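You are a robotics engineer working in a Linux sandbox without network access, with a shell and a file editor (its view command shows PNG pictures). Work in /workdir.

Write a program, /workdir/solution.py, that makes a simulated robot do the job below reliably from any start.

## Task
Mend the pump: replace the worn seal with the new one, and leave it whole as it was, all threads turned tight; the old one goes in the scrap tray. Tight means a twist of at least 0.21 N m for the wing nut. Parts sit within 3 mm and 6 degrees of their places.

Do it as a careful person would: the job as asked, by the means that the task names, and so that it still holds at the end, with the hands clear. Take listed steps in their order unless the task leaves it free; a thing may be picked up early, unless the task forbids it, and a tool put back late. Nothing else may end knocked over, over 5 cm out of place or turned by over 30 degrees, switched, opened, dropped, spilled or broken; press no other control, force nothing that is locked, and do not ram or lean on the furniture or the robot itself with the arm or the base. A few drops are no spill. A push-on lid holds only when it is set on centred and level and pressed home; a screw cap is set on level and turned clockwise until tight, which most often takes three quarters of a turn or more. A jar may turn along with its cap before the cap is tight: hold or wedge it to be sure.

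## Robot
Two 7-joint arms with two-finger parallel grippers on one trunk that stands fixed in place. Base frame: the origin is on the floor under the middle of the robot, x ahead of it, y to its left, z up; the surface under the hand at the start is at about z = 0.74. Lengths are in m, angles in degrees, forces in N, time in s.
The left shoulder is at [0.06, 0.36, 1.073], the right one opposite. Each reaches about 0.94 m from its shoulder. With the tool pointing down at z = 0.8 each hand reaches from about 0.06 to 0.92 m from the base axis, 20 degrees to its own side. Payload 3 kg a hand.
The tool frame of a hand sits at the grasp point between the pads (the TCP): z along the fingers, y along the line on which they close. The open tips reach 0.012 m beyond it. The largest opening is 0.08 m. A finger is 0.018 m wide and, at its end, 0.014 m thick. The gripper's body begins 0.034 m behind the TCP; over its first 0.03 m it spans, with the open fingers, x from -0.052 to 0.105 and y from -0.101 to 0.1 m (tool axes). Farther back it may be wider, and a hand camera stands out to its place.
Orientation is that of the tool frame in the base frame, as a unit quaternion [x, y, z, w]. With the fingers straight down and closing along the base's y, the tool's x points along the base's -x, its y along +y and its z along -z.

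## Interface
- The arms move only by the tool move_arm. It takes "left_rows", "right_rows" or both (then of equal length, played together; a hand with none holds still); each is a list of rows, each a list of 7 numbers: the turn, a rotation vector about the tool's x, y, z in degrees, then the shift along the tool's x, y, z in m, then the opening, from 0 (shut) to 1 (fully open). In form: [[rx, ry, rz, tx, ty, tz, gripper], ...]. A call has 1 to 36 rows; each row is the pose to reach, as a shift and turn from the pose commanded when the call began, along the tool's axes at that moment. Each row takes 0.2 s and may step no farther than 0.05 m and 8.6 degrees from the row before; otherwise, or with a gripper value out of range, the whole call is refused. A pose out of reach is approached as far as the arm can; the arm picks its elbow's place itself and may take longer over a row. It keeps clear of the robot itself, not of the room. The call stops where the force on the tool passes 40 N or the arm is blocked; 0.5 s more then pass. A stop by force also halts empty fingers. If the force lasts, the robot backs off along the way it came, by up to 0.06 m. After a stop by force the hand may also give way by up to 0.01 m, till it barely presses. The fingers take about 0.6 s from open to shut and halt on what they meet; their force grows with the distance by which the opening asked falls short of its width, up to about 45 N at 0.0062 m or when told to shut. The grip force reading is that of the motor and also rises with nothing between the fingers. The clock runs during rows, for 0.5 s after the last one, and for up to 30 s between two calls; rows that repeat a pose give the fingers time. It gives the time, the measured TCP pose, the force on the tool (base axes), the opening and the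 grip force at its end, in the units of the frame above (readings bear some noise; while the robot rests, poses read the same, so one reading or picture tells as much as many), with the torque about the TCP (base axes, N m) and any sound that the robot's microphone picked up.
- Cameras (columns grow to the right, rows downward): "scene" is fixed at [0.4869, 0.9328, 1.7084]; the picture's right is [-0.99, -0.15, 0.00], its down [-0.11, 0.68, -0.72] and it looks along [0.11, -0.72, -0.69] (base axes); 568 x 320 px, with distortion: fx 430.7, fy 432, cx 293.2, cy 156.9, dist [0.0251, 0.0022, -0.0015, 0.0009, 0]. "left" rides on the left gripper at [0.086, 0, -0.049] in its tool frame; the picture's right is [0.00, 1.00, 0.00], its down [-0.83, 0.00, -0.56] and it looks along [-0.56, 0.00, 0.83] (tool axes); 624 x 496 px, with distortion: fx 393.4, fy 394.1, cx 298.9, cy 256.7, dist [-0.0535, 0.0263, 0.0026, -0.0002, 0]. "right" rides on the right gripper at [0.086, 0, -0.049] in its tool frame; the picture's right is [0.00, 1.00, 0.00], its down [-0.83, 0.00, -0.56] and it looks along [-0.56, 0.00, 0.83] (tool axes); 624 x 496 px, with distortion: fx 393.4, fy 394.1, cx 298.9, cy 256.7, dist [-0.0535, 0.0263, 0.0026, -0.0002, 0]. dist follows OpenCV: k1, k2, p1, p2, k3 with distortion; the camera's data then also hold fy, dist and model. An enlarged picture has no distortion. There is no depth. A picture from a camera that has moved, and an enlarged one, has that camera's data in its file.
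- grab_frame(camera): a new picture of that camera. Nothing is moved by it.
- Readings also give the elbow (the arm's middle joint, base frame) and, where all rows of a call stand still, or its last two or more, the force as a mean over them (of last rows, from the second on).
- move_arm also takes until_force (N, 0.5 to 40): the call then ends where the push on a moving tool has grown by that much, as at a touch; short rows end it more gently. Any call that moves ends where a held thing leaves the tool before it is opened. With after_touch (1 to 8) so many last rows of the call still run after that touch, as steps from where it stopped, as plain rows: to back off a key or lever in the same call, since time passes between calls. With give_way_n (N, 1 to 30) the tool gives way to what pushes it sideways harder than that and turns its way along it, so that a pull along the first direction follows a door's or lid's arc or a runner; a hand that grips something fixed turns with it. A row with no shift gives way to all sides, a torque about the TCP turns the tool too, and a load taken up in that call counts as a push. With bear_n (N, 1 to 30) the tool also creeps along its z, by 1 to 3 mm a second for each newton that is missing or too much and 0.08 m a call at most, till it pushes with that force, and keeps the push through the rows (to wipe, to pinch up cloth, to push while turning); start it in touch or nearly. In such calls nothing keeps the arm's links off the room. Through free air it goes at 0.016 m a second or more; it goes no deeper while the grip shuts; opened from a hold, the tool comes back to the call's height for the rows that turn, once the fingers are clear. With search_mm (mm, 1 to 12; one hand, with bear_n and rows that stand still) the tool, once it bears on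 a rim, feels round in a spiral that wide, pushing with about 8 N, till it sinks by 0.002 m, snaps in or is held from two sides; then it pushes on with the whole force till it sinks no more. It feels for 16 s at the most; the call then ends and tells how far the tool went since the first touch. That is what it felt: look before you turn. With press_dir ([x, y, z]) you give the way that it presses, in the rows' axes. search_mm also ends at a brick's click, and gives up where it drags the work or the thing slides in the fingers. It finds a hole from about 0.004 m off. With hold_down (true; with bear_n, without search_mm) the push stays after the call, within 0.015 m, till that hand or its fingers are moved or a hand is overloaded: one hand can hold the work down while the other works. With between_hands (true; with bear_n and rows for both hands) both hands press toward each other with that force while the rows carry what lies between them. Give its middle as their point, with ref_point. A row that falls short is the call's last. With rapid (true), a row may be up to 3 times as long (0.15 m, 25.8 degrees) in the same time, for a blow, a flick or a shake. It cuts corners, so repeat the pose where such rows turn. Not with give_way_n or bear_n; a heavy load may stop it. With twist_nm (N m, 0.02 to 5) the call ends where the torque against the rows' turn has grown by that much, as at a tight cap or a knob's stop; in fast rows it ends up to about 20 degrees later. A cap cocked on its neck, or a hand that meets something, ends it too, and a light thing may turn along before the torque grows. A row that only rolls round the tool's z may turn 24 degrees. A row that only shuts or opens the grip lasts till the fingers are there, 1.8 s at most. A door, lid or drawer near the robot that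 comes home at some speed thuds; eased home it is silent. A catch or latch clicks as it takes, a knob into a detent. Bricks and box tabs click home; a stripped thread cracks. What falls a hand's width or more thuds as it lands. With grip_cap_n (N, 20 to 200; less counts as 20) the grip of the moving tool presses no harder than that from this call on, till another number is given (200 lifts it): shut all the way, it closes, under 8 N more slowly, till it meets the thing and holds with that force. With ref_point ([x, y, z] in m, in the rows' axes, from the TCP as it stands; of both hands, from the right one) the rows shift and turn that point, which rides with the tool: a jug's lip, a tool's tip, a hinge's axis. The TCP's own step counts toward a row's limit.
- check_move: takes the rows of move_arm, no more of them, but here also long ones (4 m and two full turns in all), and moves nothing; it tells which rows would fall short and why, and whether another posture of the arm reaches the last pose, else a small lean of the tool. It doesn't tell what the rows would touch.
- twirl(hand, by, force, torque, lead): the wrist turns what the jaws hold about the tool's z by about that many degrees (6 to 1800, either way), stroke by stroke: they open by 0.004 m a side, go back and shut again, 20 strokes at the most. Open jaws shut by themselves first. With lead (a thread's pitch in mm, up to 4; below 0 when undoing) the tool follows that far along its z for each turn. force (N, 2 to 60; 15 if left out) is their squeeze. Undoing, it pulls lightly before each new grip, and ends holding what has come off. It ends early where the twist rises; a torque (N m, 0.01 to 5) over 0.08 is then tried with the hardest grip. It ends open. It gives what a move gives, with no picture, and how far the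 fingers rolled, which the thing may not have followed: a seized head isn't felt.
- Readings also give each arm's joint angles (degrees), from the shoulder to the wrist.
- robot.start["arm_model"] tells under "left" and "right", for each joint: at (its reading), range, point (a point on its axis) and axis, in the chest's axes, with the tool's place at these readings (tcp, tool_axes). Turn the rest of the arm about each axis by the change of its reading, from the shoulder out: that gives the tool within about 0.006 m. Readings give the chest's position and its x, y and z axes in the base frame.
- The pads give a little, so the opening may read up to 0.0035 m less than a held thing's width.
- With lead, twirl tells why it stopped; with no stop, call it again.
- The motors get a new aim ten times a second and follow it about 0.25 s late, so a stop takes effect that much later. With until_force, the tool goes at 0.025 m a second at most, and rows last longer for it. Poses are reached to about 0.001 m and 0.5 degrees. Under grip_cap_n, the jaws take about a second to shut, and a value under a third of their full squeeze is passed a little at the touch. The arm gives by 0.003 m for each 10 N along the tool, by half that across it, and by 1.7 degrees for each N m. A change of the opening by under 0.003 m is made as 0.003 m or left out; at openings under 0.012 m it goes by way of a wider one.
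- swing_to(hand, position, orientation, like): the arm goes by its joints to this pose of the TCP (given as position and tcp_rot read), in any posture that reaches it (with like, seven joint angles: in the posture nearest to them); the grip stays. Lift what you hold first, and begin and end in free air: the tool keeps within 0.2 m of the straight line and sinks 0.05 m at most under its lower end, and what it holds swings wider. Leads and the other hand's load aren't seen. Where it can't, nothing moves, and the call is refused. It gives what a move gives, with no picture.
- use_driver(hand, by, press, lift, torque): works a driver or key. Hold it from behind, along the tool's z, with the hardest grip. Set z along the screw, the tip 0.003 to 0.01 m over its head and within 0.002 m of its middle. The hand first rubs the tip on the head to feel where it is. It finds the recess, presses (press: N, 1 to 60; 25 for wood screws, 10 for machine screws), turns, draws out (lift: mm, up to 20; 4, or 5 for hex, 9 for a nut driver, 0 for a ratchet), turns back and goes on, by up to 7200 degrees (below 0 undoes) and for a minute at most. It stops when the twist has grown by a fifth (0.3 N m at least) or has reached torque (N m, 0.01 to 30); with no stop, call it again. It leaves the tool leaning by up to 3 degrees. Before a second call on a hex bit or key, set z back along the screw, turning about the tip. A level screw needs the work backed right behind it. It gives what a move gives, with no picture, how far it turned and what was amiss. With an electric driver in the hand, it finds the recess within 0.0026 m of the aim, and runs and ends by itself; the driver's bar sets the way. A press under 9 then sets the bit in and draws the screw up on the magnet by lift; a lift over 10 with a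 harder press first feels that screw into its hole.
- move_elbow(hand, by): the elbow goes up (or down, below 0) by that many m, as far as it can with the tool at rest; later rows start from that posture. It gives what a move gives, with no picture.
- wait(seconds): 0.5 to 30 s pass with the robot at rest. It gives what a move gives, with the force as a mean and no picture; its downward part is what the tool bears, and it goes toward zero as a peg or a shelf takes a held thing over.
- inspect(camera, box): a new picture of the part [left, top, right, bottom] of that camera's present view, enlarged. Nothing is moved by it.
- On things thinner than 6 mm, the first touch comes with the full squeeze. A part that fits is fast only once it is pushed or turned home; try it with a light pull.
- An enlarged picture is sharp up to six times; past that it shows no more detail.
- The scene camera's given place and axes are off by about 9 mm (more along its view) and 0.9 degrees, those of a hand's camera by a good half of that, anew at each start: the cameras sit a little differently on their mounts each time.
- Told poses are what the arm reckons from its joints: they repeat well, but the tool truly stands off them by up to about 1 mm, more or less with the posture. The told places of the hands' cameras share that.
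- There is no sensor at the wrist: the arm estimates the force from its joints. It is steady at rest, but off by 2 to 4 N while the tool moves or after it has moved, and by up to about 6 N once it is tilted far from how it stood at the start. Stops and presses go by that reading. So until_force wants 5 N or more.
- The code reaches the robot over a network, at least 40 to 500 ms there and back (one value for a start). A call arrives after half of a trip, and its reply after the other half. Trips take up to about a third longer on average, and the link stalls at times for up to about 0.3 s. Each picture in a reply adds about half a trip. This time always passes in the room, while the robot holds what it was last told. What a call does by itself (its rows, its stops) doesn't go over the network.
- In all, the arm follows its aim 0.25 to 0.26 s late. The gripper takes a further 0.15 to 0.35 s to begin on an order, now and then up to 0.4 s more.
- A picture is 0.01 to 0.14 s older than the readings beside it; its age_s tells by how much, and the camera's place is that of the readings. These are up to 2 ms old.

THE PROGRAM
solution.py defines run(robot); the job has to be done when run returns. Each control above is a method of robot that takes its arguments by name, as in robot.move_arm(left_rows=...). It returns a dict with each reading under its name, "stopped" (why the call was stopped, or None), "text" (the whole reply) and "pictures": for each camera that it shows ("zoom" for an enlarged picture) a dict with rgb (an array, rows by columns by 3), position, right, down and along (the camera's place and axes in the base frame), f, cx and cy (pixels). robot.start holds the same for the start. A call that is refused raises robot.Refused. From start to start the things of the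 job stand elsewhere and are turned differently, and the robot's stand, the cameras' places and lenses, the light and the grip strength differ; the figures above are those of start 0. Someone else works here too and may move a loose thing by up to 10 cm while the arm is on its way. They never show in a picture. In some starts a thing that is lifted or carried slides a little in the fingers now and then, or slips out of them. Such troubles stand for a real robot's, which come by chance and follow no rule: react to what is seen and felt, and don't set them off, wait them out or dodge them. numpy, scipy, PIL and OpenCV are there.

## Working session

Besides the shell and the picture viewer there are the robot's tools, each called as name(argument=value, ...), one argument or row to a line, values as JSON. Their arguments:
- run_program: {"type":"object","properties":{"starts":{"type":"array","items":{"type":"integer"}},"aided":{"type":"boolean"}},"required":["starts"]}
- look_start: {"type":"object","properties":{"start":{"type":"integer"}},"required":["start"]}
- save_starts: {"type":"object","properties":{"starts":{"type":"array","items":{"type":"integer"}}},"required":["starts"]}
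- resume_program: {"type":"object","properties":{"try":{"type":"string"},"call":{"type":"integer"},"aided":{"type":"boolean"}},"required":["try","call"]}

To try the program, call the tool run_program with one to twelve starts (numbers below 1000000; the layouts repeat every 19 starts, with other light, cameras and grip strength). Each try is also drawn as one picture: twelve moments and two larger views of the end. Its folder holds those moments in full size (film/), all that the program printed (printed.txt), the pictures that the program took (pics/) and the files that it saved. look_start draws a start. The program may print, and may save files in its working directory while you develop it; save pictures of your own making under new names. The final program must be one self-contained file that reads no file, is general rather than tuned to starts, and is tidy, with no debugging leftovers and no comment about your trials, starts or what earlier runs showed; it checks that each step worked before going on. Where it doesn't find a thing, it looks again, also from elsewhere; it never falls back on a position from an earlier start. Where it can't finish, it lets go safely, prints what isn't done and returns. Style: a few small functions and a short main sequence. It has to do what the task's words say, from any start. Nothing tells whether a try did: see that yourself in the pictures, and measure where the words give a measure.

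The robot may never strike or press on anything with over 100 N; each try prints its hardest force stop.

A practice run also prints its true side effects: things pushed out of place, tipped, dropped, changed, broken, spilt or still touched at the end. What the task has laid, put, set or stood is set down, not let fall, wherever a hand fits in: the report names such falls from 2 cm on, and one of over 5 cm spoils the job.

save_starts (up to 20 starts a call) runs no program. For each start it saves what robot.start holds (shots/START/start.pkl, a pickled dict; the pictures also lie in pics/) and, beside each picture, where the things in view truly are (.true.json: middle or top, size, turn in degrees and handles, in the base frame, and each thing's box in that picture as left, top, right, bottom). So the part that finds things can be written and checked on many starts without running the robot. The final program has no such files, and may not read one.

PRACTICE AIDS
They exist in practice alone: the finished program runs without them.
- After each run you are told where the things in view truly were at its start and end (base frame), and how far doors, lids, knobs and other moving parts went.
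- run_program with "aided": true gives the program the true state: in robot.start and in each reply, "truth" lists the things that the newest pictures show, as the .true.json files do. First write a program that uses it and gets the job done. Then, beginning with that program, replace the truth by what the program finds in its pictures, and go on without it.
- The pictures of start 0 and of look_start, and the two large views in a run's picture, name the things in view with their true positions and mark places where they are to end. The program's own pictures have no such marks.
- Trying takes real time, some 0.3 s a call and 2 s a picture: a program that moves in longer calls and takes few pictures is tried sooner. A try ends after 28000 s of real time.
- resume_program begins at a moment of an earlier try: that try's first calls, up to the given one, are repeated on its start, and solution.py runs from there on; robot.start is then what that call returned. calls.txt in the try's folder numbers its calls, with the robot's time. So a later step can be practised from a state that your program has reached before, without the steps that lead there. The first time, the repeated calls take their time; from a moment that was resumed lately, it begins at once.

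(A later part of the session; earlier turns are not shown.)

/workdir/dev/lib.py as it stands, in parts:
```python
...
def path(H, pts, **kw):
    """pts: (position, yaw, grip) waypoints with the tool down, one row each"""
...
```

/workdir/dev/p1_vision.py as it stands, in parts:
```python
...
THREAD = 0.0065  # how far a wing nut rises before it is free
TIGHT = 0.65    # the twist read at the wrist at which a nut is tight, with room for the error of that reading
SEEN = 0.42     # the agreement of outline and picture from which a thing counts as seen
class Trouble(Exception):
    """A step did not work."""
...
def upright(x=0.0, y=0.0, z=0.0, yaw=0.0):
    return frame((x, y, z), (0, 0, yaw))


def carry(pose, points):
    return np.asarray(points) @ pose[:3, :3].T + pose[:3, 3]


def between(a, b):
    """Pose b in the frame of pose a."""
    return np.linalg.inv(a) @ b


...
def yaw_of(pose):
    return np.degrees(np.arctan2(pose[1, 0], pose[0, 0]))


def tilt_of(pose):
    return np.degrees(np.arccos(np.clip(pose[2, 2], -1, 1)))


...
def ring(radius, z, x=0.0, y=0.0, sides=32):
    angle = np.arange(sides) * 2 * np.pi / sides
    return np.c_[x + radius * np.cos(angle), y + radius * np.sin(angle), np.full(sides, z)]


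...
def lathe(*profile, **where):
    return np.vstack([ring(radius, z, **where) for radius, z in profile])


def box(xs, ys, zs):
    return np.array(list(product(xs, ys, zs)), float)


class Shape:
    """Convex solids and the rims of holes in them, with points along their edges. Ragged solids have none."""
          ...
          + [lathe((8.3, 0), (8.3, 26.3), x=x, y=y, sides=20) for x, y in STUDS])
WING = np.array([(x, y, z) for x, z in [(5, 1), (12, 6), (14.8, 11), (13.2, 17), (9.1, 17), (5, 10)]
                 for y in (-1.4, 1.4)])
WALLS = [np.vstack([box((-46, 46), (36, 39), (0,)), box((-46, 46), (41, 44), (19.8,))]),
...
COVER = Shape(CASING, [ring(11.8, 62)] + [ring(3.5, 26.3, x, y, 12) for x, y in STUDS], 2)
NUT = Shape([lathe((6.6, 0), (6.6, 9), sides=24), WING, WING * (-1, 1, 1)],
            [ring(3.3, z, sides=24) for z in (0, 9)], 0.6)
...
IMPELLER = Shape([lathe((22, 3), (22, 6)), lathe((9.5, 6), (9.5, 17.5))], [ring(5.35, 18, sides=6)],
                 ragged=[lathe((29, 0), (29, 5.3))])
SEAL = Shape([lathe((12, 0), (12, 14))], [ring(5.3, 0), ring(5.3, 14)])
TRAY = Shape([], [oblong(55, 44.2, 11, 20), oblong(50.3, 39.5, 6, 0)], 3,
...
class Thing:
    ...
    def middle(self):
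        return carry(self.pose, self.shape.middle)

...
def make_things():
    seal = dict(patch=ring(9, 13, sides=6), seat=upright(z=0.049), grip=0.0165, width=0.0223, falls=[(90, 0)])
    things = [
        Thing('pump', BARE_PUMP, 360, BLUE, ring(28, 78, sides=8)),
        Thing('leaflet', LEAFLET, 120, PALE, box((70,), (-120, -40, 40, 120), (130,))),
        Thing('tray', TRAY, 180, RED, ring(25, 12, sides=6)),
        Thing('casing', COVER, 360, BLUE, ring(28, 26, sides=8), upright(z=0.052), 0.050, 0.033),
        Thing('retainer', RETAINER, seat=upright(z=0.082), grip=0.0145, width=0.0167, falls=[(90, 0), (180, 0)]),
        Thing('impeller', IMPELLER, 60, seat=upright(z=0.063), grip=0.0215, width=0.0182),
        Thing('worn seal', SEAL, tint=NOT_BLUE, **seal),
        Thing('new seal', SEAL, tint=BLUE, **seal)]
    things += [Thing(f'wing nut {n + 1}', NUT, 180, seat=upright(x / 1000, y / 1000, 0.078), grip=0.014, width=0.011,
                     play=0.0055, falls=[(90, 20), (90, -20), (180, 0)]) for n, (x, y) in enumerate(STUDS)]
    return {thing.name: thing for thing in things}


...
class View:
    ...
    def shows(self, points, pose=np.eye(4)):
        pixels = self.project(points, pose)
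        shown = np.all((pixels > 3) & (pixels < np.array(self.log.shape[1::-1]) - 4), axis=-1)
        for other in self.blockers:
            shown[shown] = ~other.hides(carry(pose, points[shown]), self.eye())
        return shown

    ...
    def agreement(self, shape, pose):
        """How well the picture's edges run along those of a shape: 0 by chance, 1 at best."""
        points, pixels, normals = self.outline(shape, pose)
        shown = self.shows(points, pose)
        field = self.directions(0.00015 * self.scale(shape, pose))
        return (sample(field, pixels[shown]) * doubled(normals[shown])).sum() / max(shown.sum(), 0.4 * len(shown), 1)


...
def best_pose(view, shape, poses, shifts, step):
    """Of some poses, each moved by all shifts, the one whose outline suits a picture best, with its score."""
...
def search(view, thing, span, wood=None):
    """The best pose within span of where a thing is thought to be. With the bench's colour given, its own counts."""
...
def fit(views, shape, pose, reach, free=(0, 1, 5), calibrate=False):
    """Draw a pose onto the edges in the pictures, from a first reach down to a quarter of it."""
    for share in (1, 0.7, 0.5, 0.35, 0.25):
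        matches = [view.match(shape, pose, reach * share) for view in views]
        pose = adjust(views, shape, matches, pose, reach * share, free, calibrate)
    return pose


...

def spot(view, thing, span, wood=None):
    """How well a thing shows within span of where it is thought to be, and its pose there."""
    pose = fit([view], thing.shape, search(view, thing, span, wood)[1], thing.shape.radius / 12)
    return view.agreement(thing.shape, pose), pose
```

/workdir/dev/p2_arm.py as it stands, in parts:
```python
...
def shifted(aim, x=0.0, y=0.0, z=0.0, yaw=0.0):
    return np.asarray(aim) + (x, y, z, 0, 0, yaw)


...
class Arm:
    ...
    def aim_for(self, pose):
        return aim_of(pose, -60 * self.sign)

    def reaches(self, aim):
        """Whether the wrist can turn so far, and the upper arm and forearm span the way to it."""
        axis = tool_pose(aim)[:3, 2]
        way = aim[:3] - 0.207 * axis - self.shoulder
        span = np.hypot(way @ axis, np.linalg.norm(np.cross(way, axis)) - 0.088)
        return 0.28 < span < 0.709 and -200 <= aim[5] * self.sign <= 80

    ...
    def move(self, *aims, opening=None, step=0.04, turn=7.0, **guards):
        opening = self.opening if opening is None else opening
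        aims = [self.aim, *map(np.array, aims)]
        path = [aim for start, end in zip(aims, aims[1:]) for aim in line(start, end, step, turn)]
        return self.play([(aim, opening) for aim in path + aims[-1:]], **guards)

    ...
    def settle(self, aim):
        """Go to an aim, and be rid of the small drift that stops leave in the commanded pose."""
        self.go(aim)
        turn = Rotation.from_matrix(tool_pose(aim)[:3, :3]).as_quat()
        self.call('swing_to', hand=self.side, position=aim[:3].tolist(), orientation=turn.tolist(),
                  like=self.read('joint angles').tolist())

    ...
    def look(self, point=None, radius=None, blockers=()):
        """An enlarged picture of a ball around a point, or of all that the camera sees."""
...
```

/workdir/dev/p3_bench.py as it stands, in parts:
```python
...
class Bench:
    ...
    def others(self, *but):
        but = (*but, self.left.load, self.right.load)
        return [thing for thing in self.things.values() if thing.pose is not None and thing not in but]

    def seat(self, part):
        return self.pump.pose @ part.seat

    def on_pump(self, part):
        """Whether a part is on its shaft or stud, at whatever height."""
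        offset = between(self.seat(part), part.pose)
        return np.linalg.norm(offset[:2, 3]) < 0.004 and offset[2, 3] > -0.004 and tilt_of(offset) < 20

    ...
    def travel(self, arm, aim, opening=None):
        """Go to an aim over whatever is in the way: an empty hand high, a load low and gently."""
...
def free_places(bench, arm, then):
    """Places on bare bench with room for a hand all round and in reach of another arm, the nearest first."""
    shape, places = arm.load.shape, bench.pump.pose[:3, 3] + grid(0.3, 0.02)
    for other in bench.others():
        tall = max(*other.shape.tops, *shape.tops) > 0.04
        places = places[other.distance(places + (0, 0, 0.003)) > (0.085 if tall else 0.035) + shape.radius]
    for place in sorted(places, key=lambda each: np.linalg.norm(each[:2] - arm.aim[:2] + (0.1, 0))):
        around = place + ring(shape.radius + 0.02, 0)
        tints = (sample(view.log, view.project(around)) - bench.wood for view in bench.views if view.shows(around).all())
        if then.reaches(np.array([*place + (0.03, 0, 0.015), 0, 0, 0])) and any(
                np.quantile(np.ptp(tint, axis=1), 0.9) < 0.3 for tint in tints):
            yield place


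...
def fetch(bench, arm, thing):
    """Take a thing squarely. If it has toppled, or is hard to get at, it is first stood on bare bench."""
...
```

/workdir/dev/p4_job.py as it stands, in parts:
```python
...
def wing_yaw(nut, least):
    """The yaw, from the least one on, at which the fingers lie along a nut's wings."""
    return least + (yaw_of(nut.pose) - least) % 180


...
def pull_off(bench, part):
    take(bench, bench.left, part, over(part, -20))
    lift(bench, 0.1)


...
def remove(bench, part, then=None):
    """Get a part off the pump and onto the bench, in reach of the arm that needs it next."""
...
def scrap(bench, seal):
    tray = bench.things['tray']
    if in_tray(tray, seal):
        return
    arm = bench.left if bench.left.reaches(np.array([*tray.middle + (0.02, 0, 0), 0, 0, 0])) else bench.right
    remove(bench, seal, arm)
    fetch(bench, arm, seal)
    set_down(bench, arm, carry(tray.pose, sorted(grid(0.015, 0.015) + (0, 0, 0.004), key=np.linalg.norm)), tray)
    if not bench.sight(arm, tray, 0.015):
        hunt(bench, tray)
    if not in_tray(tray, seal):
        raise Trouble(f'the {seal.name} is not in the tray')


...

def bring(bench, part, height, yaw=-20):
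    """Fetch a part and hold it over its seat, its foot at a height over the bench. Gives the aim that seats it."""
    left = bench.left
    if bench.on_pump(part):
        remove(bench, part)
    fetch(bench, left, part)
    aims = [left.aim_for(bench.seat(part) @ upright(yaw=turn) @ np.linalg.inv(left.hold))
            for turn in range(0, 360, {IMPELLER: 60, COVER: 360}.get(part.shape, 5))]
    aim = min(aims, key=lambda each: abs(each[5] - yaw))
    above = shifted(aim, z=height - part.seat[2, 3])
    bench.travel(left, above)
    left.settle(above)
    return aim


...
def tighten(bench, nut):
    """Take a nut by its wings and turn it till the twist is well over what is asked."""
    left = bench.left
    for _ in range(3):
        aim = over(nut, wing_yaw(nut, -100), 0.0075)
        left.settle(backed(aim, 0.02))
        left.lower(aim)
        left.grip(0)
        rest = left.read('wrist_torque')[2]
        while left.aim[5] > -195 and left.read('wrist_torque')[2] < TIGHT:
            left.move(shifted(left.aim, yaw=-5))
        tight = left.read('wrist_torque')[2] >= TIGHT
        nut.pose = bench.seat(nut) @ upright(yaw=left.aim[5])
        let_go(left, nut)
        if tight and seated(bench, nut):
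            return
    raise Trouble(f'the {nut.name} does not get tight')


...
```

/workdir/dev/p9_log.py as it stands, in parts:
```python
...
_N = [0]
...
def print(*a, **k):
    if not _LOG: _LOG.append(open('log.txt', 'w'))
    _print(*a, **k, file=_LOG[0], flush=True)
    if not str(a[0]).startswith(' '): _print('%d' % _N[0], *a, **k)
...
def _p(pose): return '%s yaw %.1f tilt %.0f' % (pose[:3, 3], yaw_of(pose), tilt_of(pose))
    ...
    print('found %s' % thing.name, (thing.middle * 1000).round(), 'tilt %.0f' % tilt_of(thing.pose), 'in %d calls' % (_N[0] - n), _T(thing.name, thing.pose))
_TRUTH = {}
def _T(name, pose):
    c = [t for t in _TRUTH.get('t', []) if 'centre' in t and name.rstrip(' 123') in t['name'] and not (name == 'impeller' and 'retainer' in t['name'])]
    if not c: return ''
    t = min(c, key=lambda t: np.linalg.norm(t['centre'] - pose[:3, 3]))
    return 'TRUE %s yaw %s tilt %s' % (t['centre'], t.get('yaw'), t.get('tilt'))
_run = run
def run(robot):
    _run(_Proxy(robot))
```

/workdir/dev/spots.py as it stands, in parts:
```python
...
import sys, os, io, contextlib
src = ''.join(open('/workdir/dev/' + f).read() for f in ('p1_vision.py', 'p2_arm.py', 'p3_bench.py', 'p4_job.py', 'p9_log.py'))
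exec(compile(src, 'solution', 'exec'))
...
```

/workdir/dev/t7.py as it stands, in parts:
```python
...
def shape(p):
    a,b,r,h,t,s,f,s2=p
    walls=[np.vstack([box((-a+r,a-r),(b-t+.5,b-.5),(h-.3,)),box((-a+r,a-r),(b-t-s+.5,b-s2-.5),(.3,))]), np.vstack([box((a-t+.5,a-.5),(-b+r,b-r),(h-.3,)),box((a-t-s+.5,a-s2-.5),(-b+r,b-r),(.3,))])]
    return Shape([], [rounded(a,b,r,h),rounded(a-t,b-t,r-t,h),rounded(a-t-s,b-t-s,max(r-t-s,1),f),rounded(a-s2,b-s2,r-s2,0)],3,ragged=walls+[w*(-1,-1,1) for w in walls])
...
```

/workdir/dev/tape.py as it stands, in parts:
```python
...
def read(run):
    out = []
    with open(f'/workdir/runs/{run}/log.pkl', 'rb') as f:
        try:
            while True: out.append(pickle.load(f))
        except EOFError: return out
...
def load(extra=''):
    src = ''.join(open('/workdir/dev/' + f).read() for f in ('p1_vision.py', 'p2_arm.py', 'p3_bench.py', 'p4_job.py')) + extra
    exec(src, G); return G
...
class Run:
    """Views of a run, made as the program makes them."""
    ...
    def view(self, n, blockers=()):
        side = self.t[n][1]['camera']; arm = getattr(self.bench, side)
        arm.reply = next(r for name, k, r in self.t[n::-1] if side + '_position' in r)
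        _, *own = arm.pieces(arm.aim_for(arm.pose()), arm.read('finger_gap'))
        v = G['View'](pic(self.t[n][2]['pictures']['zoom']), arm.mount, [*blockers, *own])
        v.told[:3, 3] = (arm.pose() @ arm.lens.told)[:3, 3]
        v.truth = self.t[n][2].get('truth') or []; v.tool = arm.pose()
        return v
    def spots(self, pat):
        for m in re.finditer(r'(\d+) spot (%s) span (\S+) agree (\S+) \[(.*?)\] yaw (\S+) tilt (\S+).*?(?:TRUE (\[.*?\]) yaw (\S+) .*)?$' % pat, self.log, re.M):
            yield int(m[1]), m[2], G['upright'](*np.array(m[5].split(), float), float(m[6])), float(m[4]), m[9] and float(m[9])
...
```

View /tmp/m.png

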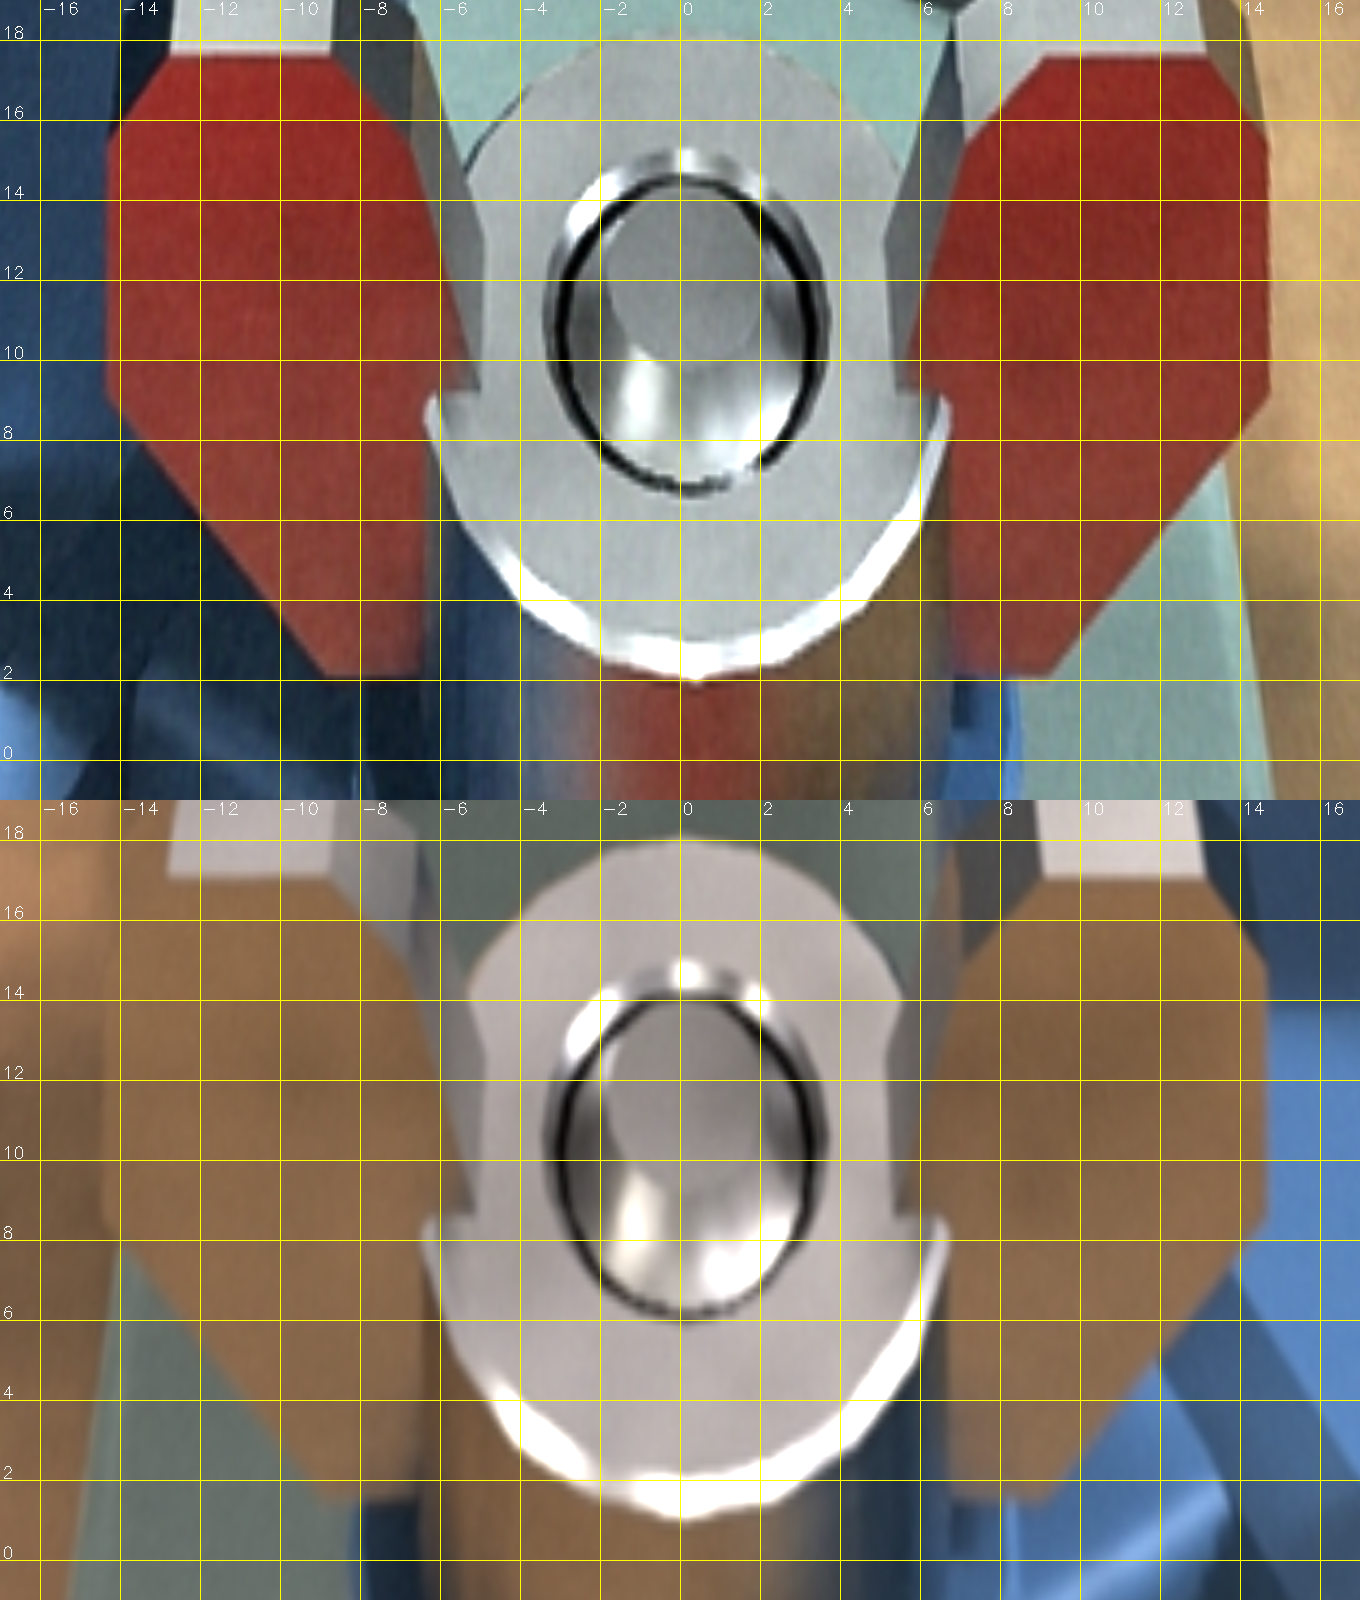

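```bash
cd /workdir; cat > /tmp/a.py <<'E'
import sys; sys.path.insert(0,'/workdir/dev')
from tape import *
globals().update(load())
data=[]
for run in ('037_start4', '037_start0', '037_start9', '037_start1'):
    R = Run(run); b = R.bench
    cas = replace(b.things['casing'], pose=b.seat(b.things['casing']))
    for n, name, pose, ag, ty in R.spots('wing nut .'):
        if ag > .3 and n % 2: data.append((R.view(n, [b.pump, cas] if pose[2,3] > .78 else []), pose, ag, ty))
print(len(data))
def mk(t=1.4, r=6.6, h=9, bore=3.3, top=17):
    W = np.array([(x, y, z) for x, z in [(5.2,1.5),(9,1.5),(14.5,8.5),(14.5,top-2.3),(13,top),(9,top),(7,top-2.3),(5.2,8.5)] for y in (-t, t)])
    return Shape([lathe((r, 0), (r, h), sides=24), W, W * (-1, 1, 1)], [ring(bore, z, sides=24) for z in (0, 9)], 0.6)
def ev(name, S):
    a = []; dy = []
    for v, pose, ag, ty in data:
        p = fit([v], S, pose, .0012); a.append(v.agreement(S, p)); dy.append((yaw_of(p) - ty + 90) % 180 - 90)
    print(name, 'mean %.3f min %.3f q20 %.3f' % (np.mean(a), np.min(a), np.quantile(a, .2)), 'yaw rms %.2f max %.1f' % (np.sqrt(np.mean(np.square(dy))), np.abs(dy).max()), flush=True)
ev('old', NUT); ev('new', mk())
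for k in (dict(t=1.5), dict(t=1.3), dict(h=8.6), dict(r=6.5), dict(r=6.7), dict(bore=3.1), dict(bore=3.5), dict(top=17.2), dict(top=16.8)): ev(k, mk(**k))
E
python3 /tmp/a.py
```

```text
41
old mean 0.543 min 0.392 q20 0.432 yaw rms 0.94 max 3.2
new mean 0.656 min 0.564 q20 0.583 yaw rms 0.39 max 0.8
{'t': 1.5} mean 0.647 min 0.549 q20 0.597 yaw rms 0.43 max 0.9
{'t': 1.3} mean 0.636 min 0.523 q20 0.567 yaw rms 0.28 max 0.8
{'h': 8.6} mean 0.638 min 0.548 q20 0.577 yaw rms 0.39 max 1.0
{'r': 6.5} mean 0.649 min 0.552 q20 0.572 yaw rms 0.42 max 0.8
{'r': 6.7} mean 0.642 min 0.523 q20 0.582 yaw rms 0.39 max 0.7
{'bore': 3.1} mean 0.653 min 0.567 q20 0.584 yaw rms 0.38 max 0.7
{'bore': 3.5} mean 0.649 min 0.543 q20 0.581 yaw rms 0.38 max 0.8
{'top': 17.2} mean 0.647 min 0.547 q20 0.590 yaw rms 0.38 max 0.7
{'top': 16.8} mean 0.642 min 0.536 q20 0.576 yaw rms 0.37 max 0.8
```

```bash
cd /workdir/dev; cat > /tmp/ed.py <<'E'
import sys
def sub(f, old, new):
    p = '/workdir/dev/' + f; s = open(p).read()
    assert s.count(old) == 1, (f, s.count(old), old[:80])
    open(p, 'w').write(s.replace(old, new))
E
cat > /tmp/a.py <<'E'
import sys; sys.path.insert(0, '/tmp')
from ed import sub
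sub('p1_vision.py', """WING = np.array([(x, y, z) for x, z in [(5, 1), (12, 6), (14.8, 11), (13.2, 17), (9.1, 17), (5, 10)]
                 for y in (-1.4, 1.4)])""", """WING = np.array([(x, y, z) for y in (-1.4, 1.4)
                 for x, z in [(5.2, 1.5), (9, 1.5), (14.5, 8.5), (14.5, 14.7), (13, 17), (9, 17), (7, 14.7), (5.2, 8.5)]])""")
sub('p1_vision.py', """SEAL = Shape(""", """HEXAGON = Shape([], [ring(5.35, 18, sides=6)], 0.3, [lathe((9.5, 6), (9.5, 17.5))])
SEAL = Shape(""")
sub('p1_vision.py', """TIGHT = 0.65    # the twist read at the wrist at which a nut is tight, with room for the error of that reading""",
 """TIGHT = 0.55    # the rise of the wrist's twist at which a nut is tight, with room for the error of that reading""")
sub('p1_vision.py', '''def spot(view, thing, span, wood=None):
    """How well a thing shows within span of where it is thought to be, and its pose there."""
    pose = fit([view], thing.shape, search(view, thing, span, wood)[1], thing.shape.radius / 12)
    return view.agreement(thing.shape, pose), pose
''', '''def refine(view, thing, pose, free):
    """Fit a thing's place along some axes, and its turn where that shows. Gives the agreement and the pose."""
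    turn = (5,) if thing.symmetry or 40 < tilt_of(pose) < 140 else ()
    pose = fit([view], thing.shape, pose, thing.shape.radius / 12, free + turn)
    if thing.shape is IMPELLER:
        pose = pose @ upright(yaw=yaw_of(between(pose, fit([view], HEXAGON, pose, 0.001))))
    return view.agreement(thing.shape, pose), pose


def spot(view, thing, span, wood=None):
    """How well a thing shows within span of where it is thought to be, and its pose there."""
    return refine(view, thing, search(view, thing, span, wood)[1], (0, 1))
''')
sub('p2_arm.py', "return 0.28 < span < 0.709", "return 0.25 < span < 0.709")
sub('p2_arm.py', """        return view


# The bench""", '''        return view

    def check_hold(self):
        """See how the load sits: it may have turned as the fingers shut, or slid in them since."""
        thing, pose = self.load, self.pose() @ self.hold
        view = self.look(carry(pose, thing.shape.middle), thing.shape.radius + 0.006)
        view.blockers = view.blockers[-2:]
        slides = box((0,), (0,), np.arange(-0.008, 0.0021, 0.0005))
        agreement, pose = refine(view, thing, best_pose(view, thing.shape, [pose], slides, 0.0005)[1], (2,))
        if agreement < SEEN:
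            raise Trouble(f'the {thing.name} sits askew in the fingers')
        self.hold = between(self.pose(), pose)


# The bench''')
sub('p3_bench.py', """    for place in sorted(places, key=lambda each: np.linalg.norm(each[:2] - arm.aim[:2] + (0.1, 0))):
""", """    costs = np.linalg.norm(places[:, :2] - arm.aim[:2] + (0.1, 0), axis=1)
    for other in bench.others(bench.pump):
        ways = np.linspace(arm.aim[:2], places[:, :2], 20) - other.middle[:2]
        costs += 0.1 * (np.linalg.norm(ways, axis=2).min(axis=0) < min(other.shape.radius, 0.07) + shape.radius)
    for place in places[np.argsort(costs)]:
""")
sub('p3_bench.py', """        if then.reaches(np.array([*place + (0.03, 0, 0.015), 0, 0, 0])) and any(
                np.quantile(np.ptp(tint, axis=1), 0.9) < 0.3 for tint in tints):
""", """        reached = (then.reaches(np.array([*place + margin, 0, 0, 0])) for margin in ((0.03, 0, 0.015), (-0.04, 0, 0.1)))
        if all(reached) and any(np.quantile(np.ptp(tint, axis=1), 0.9) < 0.3 for tint in tints):
""")
sub('p3_bench.py', '''"""Places on bare bench with room for a hand all round and in reach of another arm, the nearest first."""''',
 '''"""Places on bare bench with room all round and in an arm's reach: first the near ones with a free way there."""''')
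sub('p4_job.py', """    remove(bench, seal, arm)
    fetch(bench, arm, seal)
""", """    if arm is bench.left and bench.on_pump(seal):
        pull_off(bench, seal)
    else:
        remove(bench, seal, arm)
        fetch(bench, arm, seal)
""")
sub('p4_job.py', """    aims = [left.aim_for(bench.seat(part) @ upright(yaw=turn) @ np.linalg.inv(left.hold))
            for turn in range(0, 360, {IMPELLER: 60, COVER: 360}.get(part.shape, 5))]
    aim = min(aims, key=lambda each: abs(each[5] - yaw))
    above = shifted(aim, z=height - part.seat[2, 3])
    bench.travel(left, above)
    left.settle(above)
    return aim
""", """    bench.travel(left, shifted(seating(bench, part, yaw), z=height - part.seat[2, 3]))
    left.check_hold()
    aim = seating(bench, part, yaw)
    left.settle(shifted(aim, z=height - part.seat[2, 3]))
    return aim
""")
sub('p4_job.py', """def bring(bench, part, height, yaw=-20):""", '''def seating(bench, part, yaw):
    """The aim, as near to a yaw as the part allows, at which the left hand holds it on its seat."""
    aims = [bench.left.aim_for(bench.seat(part) @ upright(yaw=turn) @ np.linalg.inv(bench.left.hold))
            for turn in range(0, 360, {IMPELLER: 60, COVER: 360}.get(part.shape, 1))]
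    return min(aims, key=lambda aim: abs(aim[5] - yaw))


def bring(bench, part, height, yaw=-20):''')
sub('p4_job.py', "wing_yaw(nut, -100), 0.0075)", "wing_yaw(nut, -100), 0.009)")
sub('p4_job.py', """        rest = left.read('wrist_torque')[2]
        while left.aim[5] > -195 and left.read('wrist_torque')[2] < TIGHT:
            left.move(shifted(left.aim, yaw=-5))
        tight = left.read('wrist_torque')[2] >= TIGHT
""", """        enough = max(0, left.read('wrist_torque')[2]) + TIGHT
        while left.aim[5] > -195 and left.read('wrist_torque')[2] < enough:
            left.move(shifted(left.aim, yaw=-5))
        tight = left.read('wrist_torque')[2] >= enough
""")
sub('p9_log.py', "_TRUTH = {}\n", '''_TRUTH = {}
_refine = refine
def refine(view, thing, pose, free):
    r = _refine(view, thing, pose, free)
    if free == (2,): print('    %d held %s agree %.2f' % (_N[0], thing.name, r[0]), _p(r[1]), _T(thing.name, r[1]))
    return r
_ch = Arm.check_hold
def _check_hold(self):
    h = self.hold; _ch(self); d = between(h, self.hold)
    print('    %d hold changed' % _N[0], (d[:3, 3] * 1000).round(2), 'yaw %.1f' % yaw_of(d))
Arm.check_hold = _check_hold
''')
E
python3 /tmp/a.py; cat > /tmp/a.py <<'E'
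import sys; sys.path.insert(0,'/workdir/dev')
from tape import *
globals().update(load())
for run in ('037_start4', '037_start0', '037_start1', '037_start9'):
    R = Run(run); b = R.bench; out = []
    for n, name, pose, ag, ty in list(R.spots('impeller'))[:9]:
        th = replace(b.things['impeller'], pose=pose)
        a, p = spot(R.view(n, [b.pump]), th, .008)
        out.append('%s%.1f' % ('P' if pose[2,3] > .78 else '', (yaw_of(p) - ty - 90 + 30) % 60 - 30))
    print(run, out)
E
python3 /tmp/a.py
```

```text
037_start4 ['P-0.2', '0.4', '0.3', 'P0.1']
037_start0 ['P-0.1', '0.2', '0.1', '0.2', '-0.2', 'P-0.6']
037_start1 ['P0.5', '-0.7', '-0.6', 'P-0.7']
037_start9 ['P-0.2', '0.3', '0.7', '0.5', '0.5', '0.3', '-0.3', '-0.2', '0.2']Traceback (most recent call last):
  File "/tmp/a.py", line 28, in <module>
    sub('p2_arm.py', """        return view
    ~~~^^^^^^^^^^^^^^^^^^^^^^^^^^^^^^^^^^^^
    
    
    ...<14 lines>...
    
    
    # The bench''')
    ^^^^^^^^^^^^^^^
  File "/tmp/ed.py", line 4, in sub
    assert s.count(old) == 1, (f, s.count(old), old[:80])
           ^^^^^^^^^^^^^^^^^
AssertionError: ('p2_arm.py', 0, '        return view\n\n\n# The bench')
```

```bash
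cd /workdir/dev; cat >> p2_arm.py <<'E'

    def check_hold(self):
        """See how the load sits: it may have turned as the fingers shut, or slid in them since."""
        thing, pose = self.load, self.pose() @ self.hold
        view = self.look(carry(pose, thing.shape.middle), thing.shape.radius + 0.006)
        view.blockers = view.blockers[-2:]
        slides = box((0,), (0,), np.arange(-0.008, 0.0021, 0.0005))
        agreement, pose = refine(view, thing, best_pose(view, thing.shape, [pose], slides, 0.0005)[1], (2,))
        if agreement < SEEN:
            raise Trouble(f'the {thing.name} sits askew in the fingers')
        self.hold = between(self.pose(), pose)
E
cat > /tmp/a.py <<'E'
import sys; sys.path.insert(0, '/tmp')
from ed import sub
sub('p3_bench.py', """    for place in sorted(places, key=lambda each: np.linalg.norm(each[:2] - arm.aim[:2] + (0.1, 0))):
""", """    costs = np.linalg.norm(places[:, :2] - arm.aim[:2] + (0.1, 0), axis=1)
    for other in bench.others(bench.pump):
        ways = np.linspace(arm.aim[:2], places[:, :2], 20) - other.middle[:2]
        costs += 0.1 * (np.linalg.norm(ways, axis=2).min(axis=0) < min(other.shape.radius, 0.07) + shape.radius)
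    for place in places[np.argsort(costs)]:
""")
sub('p3_bench.py', """        if then.reaches(np.array([*place + (0.03, 0, 0.015), 0, 0, 0])) and any(
                np.quantile(np.ptp(tint, axis=1), 0.9) < 0.3 for tint in tints):
""", """        reached = (then.reaches(np.array([*place + margin, 0, 0, 0])) for margin in ((0.03, 0, 0.015), (-0.04, 0, 0.1)))
        if all(reached) and any(np.quantile(np.ptp(tint, axis=1), 0.9) < 0.3 for tint in tints):
""")
sub('p3_bench.py', '''"""Places on bare bench with room for a hand all round and in reach of another arm, the nearest first."""''',
 '''"""Places on bare bench with room all round and in an arm's reach: first the near ones with a free way there."""''')
sub('p4_job.py', """    remove(bench, seal, arm)
    fetch(bench, arm, seal)
""", """    if arm is bench.left and bench.on_pump(seal):
        pull_off(bench, seal)
    else:
        remove(bench, seal, arm)
        fetch(bench, arm, seal)
""")
sub('p4_job.py', """    aims = [left.aim_for(bench.seat(part) @ upright(yaw=turn) @ np.linalg.inv(left.hold))
            for turn in range(0, 360, {IMPELLER: 60, COVER: 360}.get(part.shape, 5))]
    aim = min(aims, key=lambda each: abs(each[5] - yaw))
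    above = shifted(aim, z=height - part.seat[2, 3])
    bench.travel(left, above)
    left.settle(above)
    return aim
""", """    bench.travel(left, shifted(seating(bench, part, yaw), z=height - part.seat[2, 3]))
    left.check_hold()
    aim = seating(bench, part, yaw)
    left.settle(shifted(aim, z=height - part.seat[2, 3]))
    return aim
""")
sub('p4_job.py', """def bring(bench, part, height, yaw=-20):""", '''def seating(bench, part, yaw):
    """The aim, as near to a yaw as the part allows, at which the left hand holds it on its seat."""
    aims = [bench.left.aim_for(bench.seat(part) @ upright(yaw=turn) @ np.linalg.inv(bench.left.hold))
            for turn in range(0, 360, {IMPELLER: 60, COVER: 360}.get(part.shape, 1))]
    return min(aims, key=lambda aim: abs(aim[5] - yaw))


def bring(bench, part, height, yaw=-20):''')
sub('p4_job.py', "wing_yaw(nut, -100), 0.0075)", "wing_yaw(nut, -100), 0.009)")
sub('p4_job.py', """        rest = left.read('wrist_torque')[2]
        while left.aim[5] > -195 and left.read('wrist_torque')[2] < TIGHT:
            left.move(shifted(left.aim, yaw=-5))
        tight = left.read('wrist_torque')[2] >= TIGHT
""", """        enough = max(0, left.read('wrist_torque')[2]) + TIGHT
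        while left.aim[5] > -195 and left.read('wrist_torque')[2] < enough:
            left.move(shifted(left.aim, yaw=-5))
        tight = left.read('wrist_torque')[2] >= enough
""")
sub('p9_log.py', "_TRUTH = {}\n", '''_TRUTH = {}
_refine = refine
def refine(view, thing, pose, free):
    r = _refine(view, thing, pose, free)
    if free == (2,): print('    %d held %s agree %.2f' % (_N[0], thing.name, r[0]), _p(r[1]), _T(thing.name, r[1]))
    return r
_ch = Arm.check_hold
def _check_hold(self):
    h = self.hold; _ch(self); d = between(h, self.hold)
    print('    %d hold changed' % _N[0], (d[:3, 3] * 1000).round(2), 'yaw %.1f' % yaw_of(d))
Arm.check_hold = _check_hold
''')
E
python3 /tmp/a.py; ./build.sh p9_log.py
```

```text
1299 ../solution.py
```

run_program(
  starts=[2,3,17,10,15,6],
  aided=true,
)

```text
start 2: the program ran to its end; ended at 975 s after 403 calls; force stops 0; side effects: none; picture: runs/038_start2/film.png
truly, at the start (base frame, m): new seal middle [0.735, 0.166, 0.747], turned -3.0 degrees; three eared casing middle [0.626, 0.21, 0.823], turned -90.0 degrees; wing nut middle [0.676, 0.21, 0.826], turned -90.0 degrees; wing nut middle [0.603, 0.256, 0.826], turned -90.0 degrees; wing nut middle [0.603, 0.164, 0.826], turned -90.0 degrees; scrap top [0.685, -0.04, 0.744], turned -90.0 degrees; scrap tray middle [0.685, -0.04, 0.751], turned -90.0 degrees
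truly, at the end (base frame, m): three eared casing middle [0.626, 0.21, 0.823], turned -91.0 degrees; wing nut middle [0.676, 0.21, 0.826], turned -24.0 degrees; wing nut middle [0.603, 0.256, 0.826], turned 17.0 degrees; wing nut middle [0.603, 0.164, 0.826], turned 9.0 degrees; worn seal middle [0.688, -0.039, 0.751], turned -95.0 degrees; scrap top [0.685, -0.04, 0.744], turned -90.0 degrees
65 Trying again: the wing nut 2 is not where it was
70 found wing nut 2 [603. 163. 826.] tilt 1 in 5 calls TRUE [0.603, 0.164, 0.826] yaw -90.0 tilt 0
401 The pump is mended and the worn seal is in the tray.

start 3: the program ran to its end; ended at 985 s after 413 calls; force stops 0; side effects: none; picture: runs/038_start3/film.png
truly, at the start (base frame, m): new seal middle [0.814, 0.094, 0.747], turned 124.0 degrees; three eared casing middle [0.676, 0.11, 0.823], turned -90.0 degrees; wing nut middle [0.726, 0.11, 0.826], turned -90.0 degrees; wing nut middle [0.653, 0.156, 0.826], turned -90.0 degrees; wing nut middle [0.653, 0.064, 0.826], turned -90.0 degrees; scrap top [0.57, -0.021, 0.744], turned -33.0 degrees; scrap tray middle [0.57, -0.021, 0.751], turned -33.0 degrees
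truly, at the end (base frame, m): new seal middle [0.676, 0.11, 0.796], turned -62.0 degrees; three eared casing middle [0.676, 0.11, 0.823], turned -91.0 degrees; wing nut middle [0.726, 0.11, 0.826], turned -46.0 degrees; wing nut middle [0.653, 0.156, 0.826], turned 39.0 degrees; wing nut middle [0.653, 0.064, 0.826], turned 22.0 degrees; worn seal middle [0.571, -0.02, 0.751], turned -88.0 degrees; scrap top [0.57, -0.021, 0.744], turned -33.0 degrees
168 Trying again: the new seal is not where it was
174 found new seal [780.  25. 747.] tilt 0 in 6 calls TRUE [0.78, 0.024, 0.747] yaw 131.0 tilt 0
411 The pump is mended and the worn seal is in the tray.

start 17: the program ran to its end; ended at 1078 s after 407 calls; force stops 0; side effects: none; picture: runs/038_start17/film.png
truly, at the start (base frame, m): new seal middle [0.801, -0.073, 0.747], turned -151.0 degrees; three eared casing middle [0.776, 0.11, 0.823], turned -90.0 degrees; wing nut middle [0.826, 0.11, 0.826], turned -90.0 degrees; wing nut middle [0.753, 0.156, 0.826], turned -90.0 degrees; wing nut middle [0.753, 0.064, 0.826], turned -90.0 degrees; scrap top [0.69, -0.092, 0.744], turned -100.0 degrees; scrap tray middle [0.69, -0.092, 0.751], turned -100.0 degrees
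truly, at the end (base frame, m): new seal middle [0.775, 0.11, 0.796], turned -42.0 degrees; three eared casing middle [0.776, 0.11, 0.823], turned -91.0 degrees; wing nut middle [0.826, 0.11, 0.826], turned -38.0 degrees; wing nut middle [0.753, 0.156, 0.826], turned 42.0 degrees; wing nut middle [0.753, 0.064, 0.826], turned 22.0 degrees; worn seal middle [0.692, -0.091, 0.751], turned -108.0 degrees; scrap top [0.69, -0.092, 0.744], turned -100.0 degrees
405 The pump is mended and the worn seal is in the tray.

start 10: the program ran to its end; ended at 1045 s after 406 calls; force stops 0; side effects: none; picture: runs/038_start10/film.png
truly, at the start (base frame, m): new seal middle [0.543, -0.044, 0.747], turned 39.0 degrees; three eared casing middle [0.726, 0.06, 0.823], turned -90.0 degrees; wing nut middle [0.776, 0.06, 0.826], turned -90.0 degrees; wing nut middle [0.703, 0.106, 0.826], turned -90.0 degrees; wing nut middle [0.703, 0.014, 0.826], turned -90.0 degrees; scrap top [0.749, -0.166, 0.744], turned 164.0 degrees; scrap tray middle [0.749, -0.166, 0.751], turned 164.0 degrees
truly, at the end (base frame, m): three eared casing middle [0.726, 0.06, 0.823], turned -91.0 degrees; wing nut middle [0.776, 0.06, 0.826], turned -32.0 degrees; wing nut middle [0.703, 0.106, 0.826], turned 34.0 degrees; wing nut middle [0.703, 0.014, 0.826], turned 18.0 degrees; worn seal middle [0.748, -0.165, 0.751], turned -93.0 degrees; scrap top [0.749, -0.166, 0.744], turned 164.0 degrees
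404 The pump is mended and the worn seal is in the tray.

start 15: the program ran to its end; ended at 1057 s after 432 calls; force stops 0; side effects: none; picture: runs/038_start15/film.png
truly, at the start (base frame, m): new seal middle [0.805, -0.002, 0.747], turned 128.0 degrees; three eared casing middle [0.726, 0.11, 0.823], turned -90.0 degrees; impeller retainer middle [0.725, 0.11, 0.828], turned -90.0 degrees; wing nut middle [0.776, 0.11, 0.826], turned -90.0 degrees; wing nut middle [0.703, 0.156, 0.826], turned -90.0 degrees; wing nut middle [0.703, 0.064, 0.826], turned -90.0 degrees; scrap top [0.785, -0.14, 0.744], turned -90.0 degrees; scrap tray middle [0.785, -0.14, 0.751], turned -90.0 degrees
truly, at the end (base frame, m): new seal middle [0.725, 0.109, 0.796], turned -56.0 degrees; three eared casing middle [0.726, 0.11, 0.823], turned -90.0 degrees; impeller retainer middle [0.725, 0.11, 0.828], turned -89.0 degrees; wing nut middle [0.776, 0.11, 0.826], turned -26.0 degrees; wing nut middle [0.703, 0.156, 0.826], turned 58.0 degrees; wing nut middle [0.703, 0.064, 0.826], turned 23.0 degrees; worn seal middle [0.786, -0.14, 0.751], turned -101.0 degrees; scrap top [0.785, -0.14, 0.744], turned -90.0 degrees
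200 Trying again: the new seal sits askew in the fingers
210 found new seal [485. 109. 747.] tilt 0 in 5 calls TRUE [0.486, 0.109, 0.747] yaw -51.0 tilt 0
430 The pump is mended and the worn seal is in the tray.

start 6: the program ran to its end; ended at 972 s after 401 calls; force stops 0; side effects: none; picture: runs/038_start6/film.png
truly, at the start (base frame, m): new seal middle [0.67, 0.148, 0.747], turned -25.0 degrees; three eared casing middle [0.626, 0.06, 0.823], turned -90.0 degrees; wing nut middle [0.676, 0.06, 0.826], turned -90.0 degrees; wing nut middle [0.603, 0.106, 0.826], turned -90.0 degrees; wing nut middle [0.603, 0.014, 0.826], turned -90.0 degrees; scrap top [0.602, -0.1, 0.744], turned -124.0 degrees; scrap tray middle [0.602, -0.1, 0.751], turned -124.0 degrees; leaflet middle [0.876, -0.073, 0.873], turned -80.0 degrees
truly, at the end (base frame, m): new seal middle [0.625, 0.06, 0.796], turned 54.0 degrees; three eared casing middle [0.626, 0.06, 0.823], turned -90.0 degrees; wing nut middle [0.676, 0.06, 0.826], turned -30.0 degrees; wing nut middle [0.603, 0.106, 0.826], turned 43.0 degrees; wing nut middle [0.603, 0.014, 0.826], turned 36.0 degrees; worn seal middle [0.603, -0.099, 0.751], turned -122.0 degrees; scrap top [0.602, -0.1, 0.744], turned -124.0 degrees
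399 The pump is mended and the worn seal is in the tray.
```

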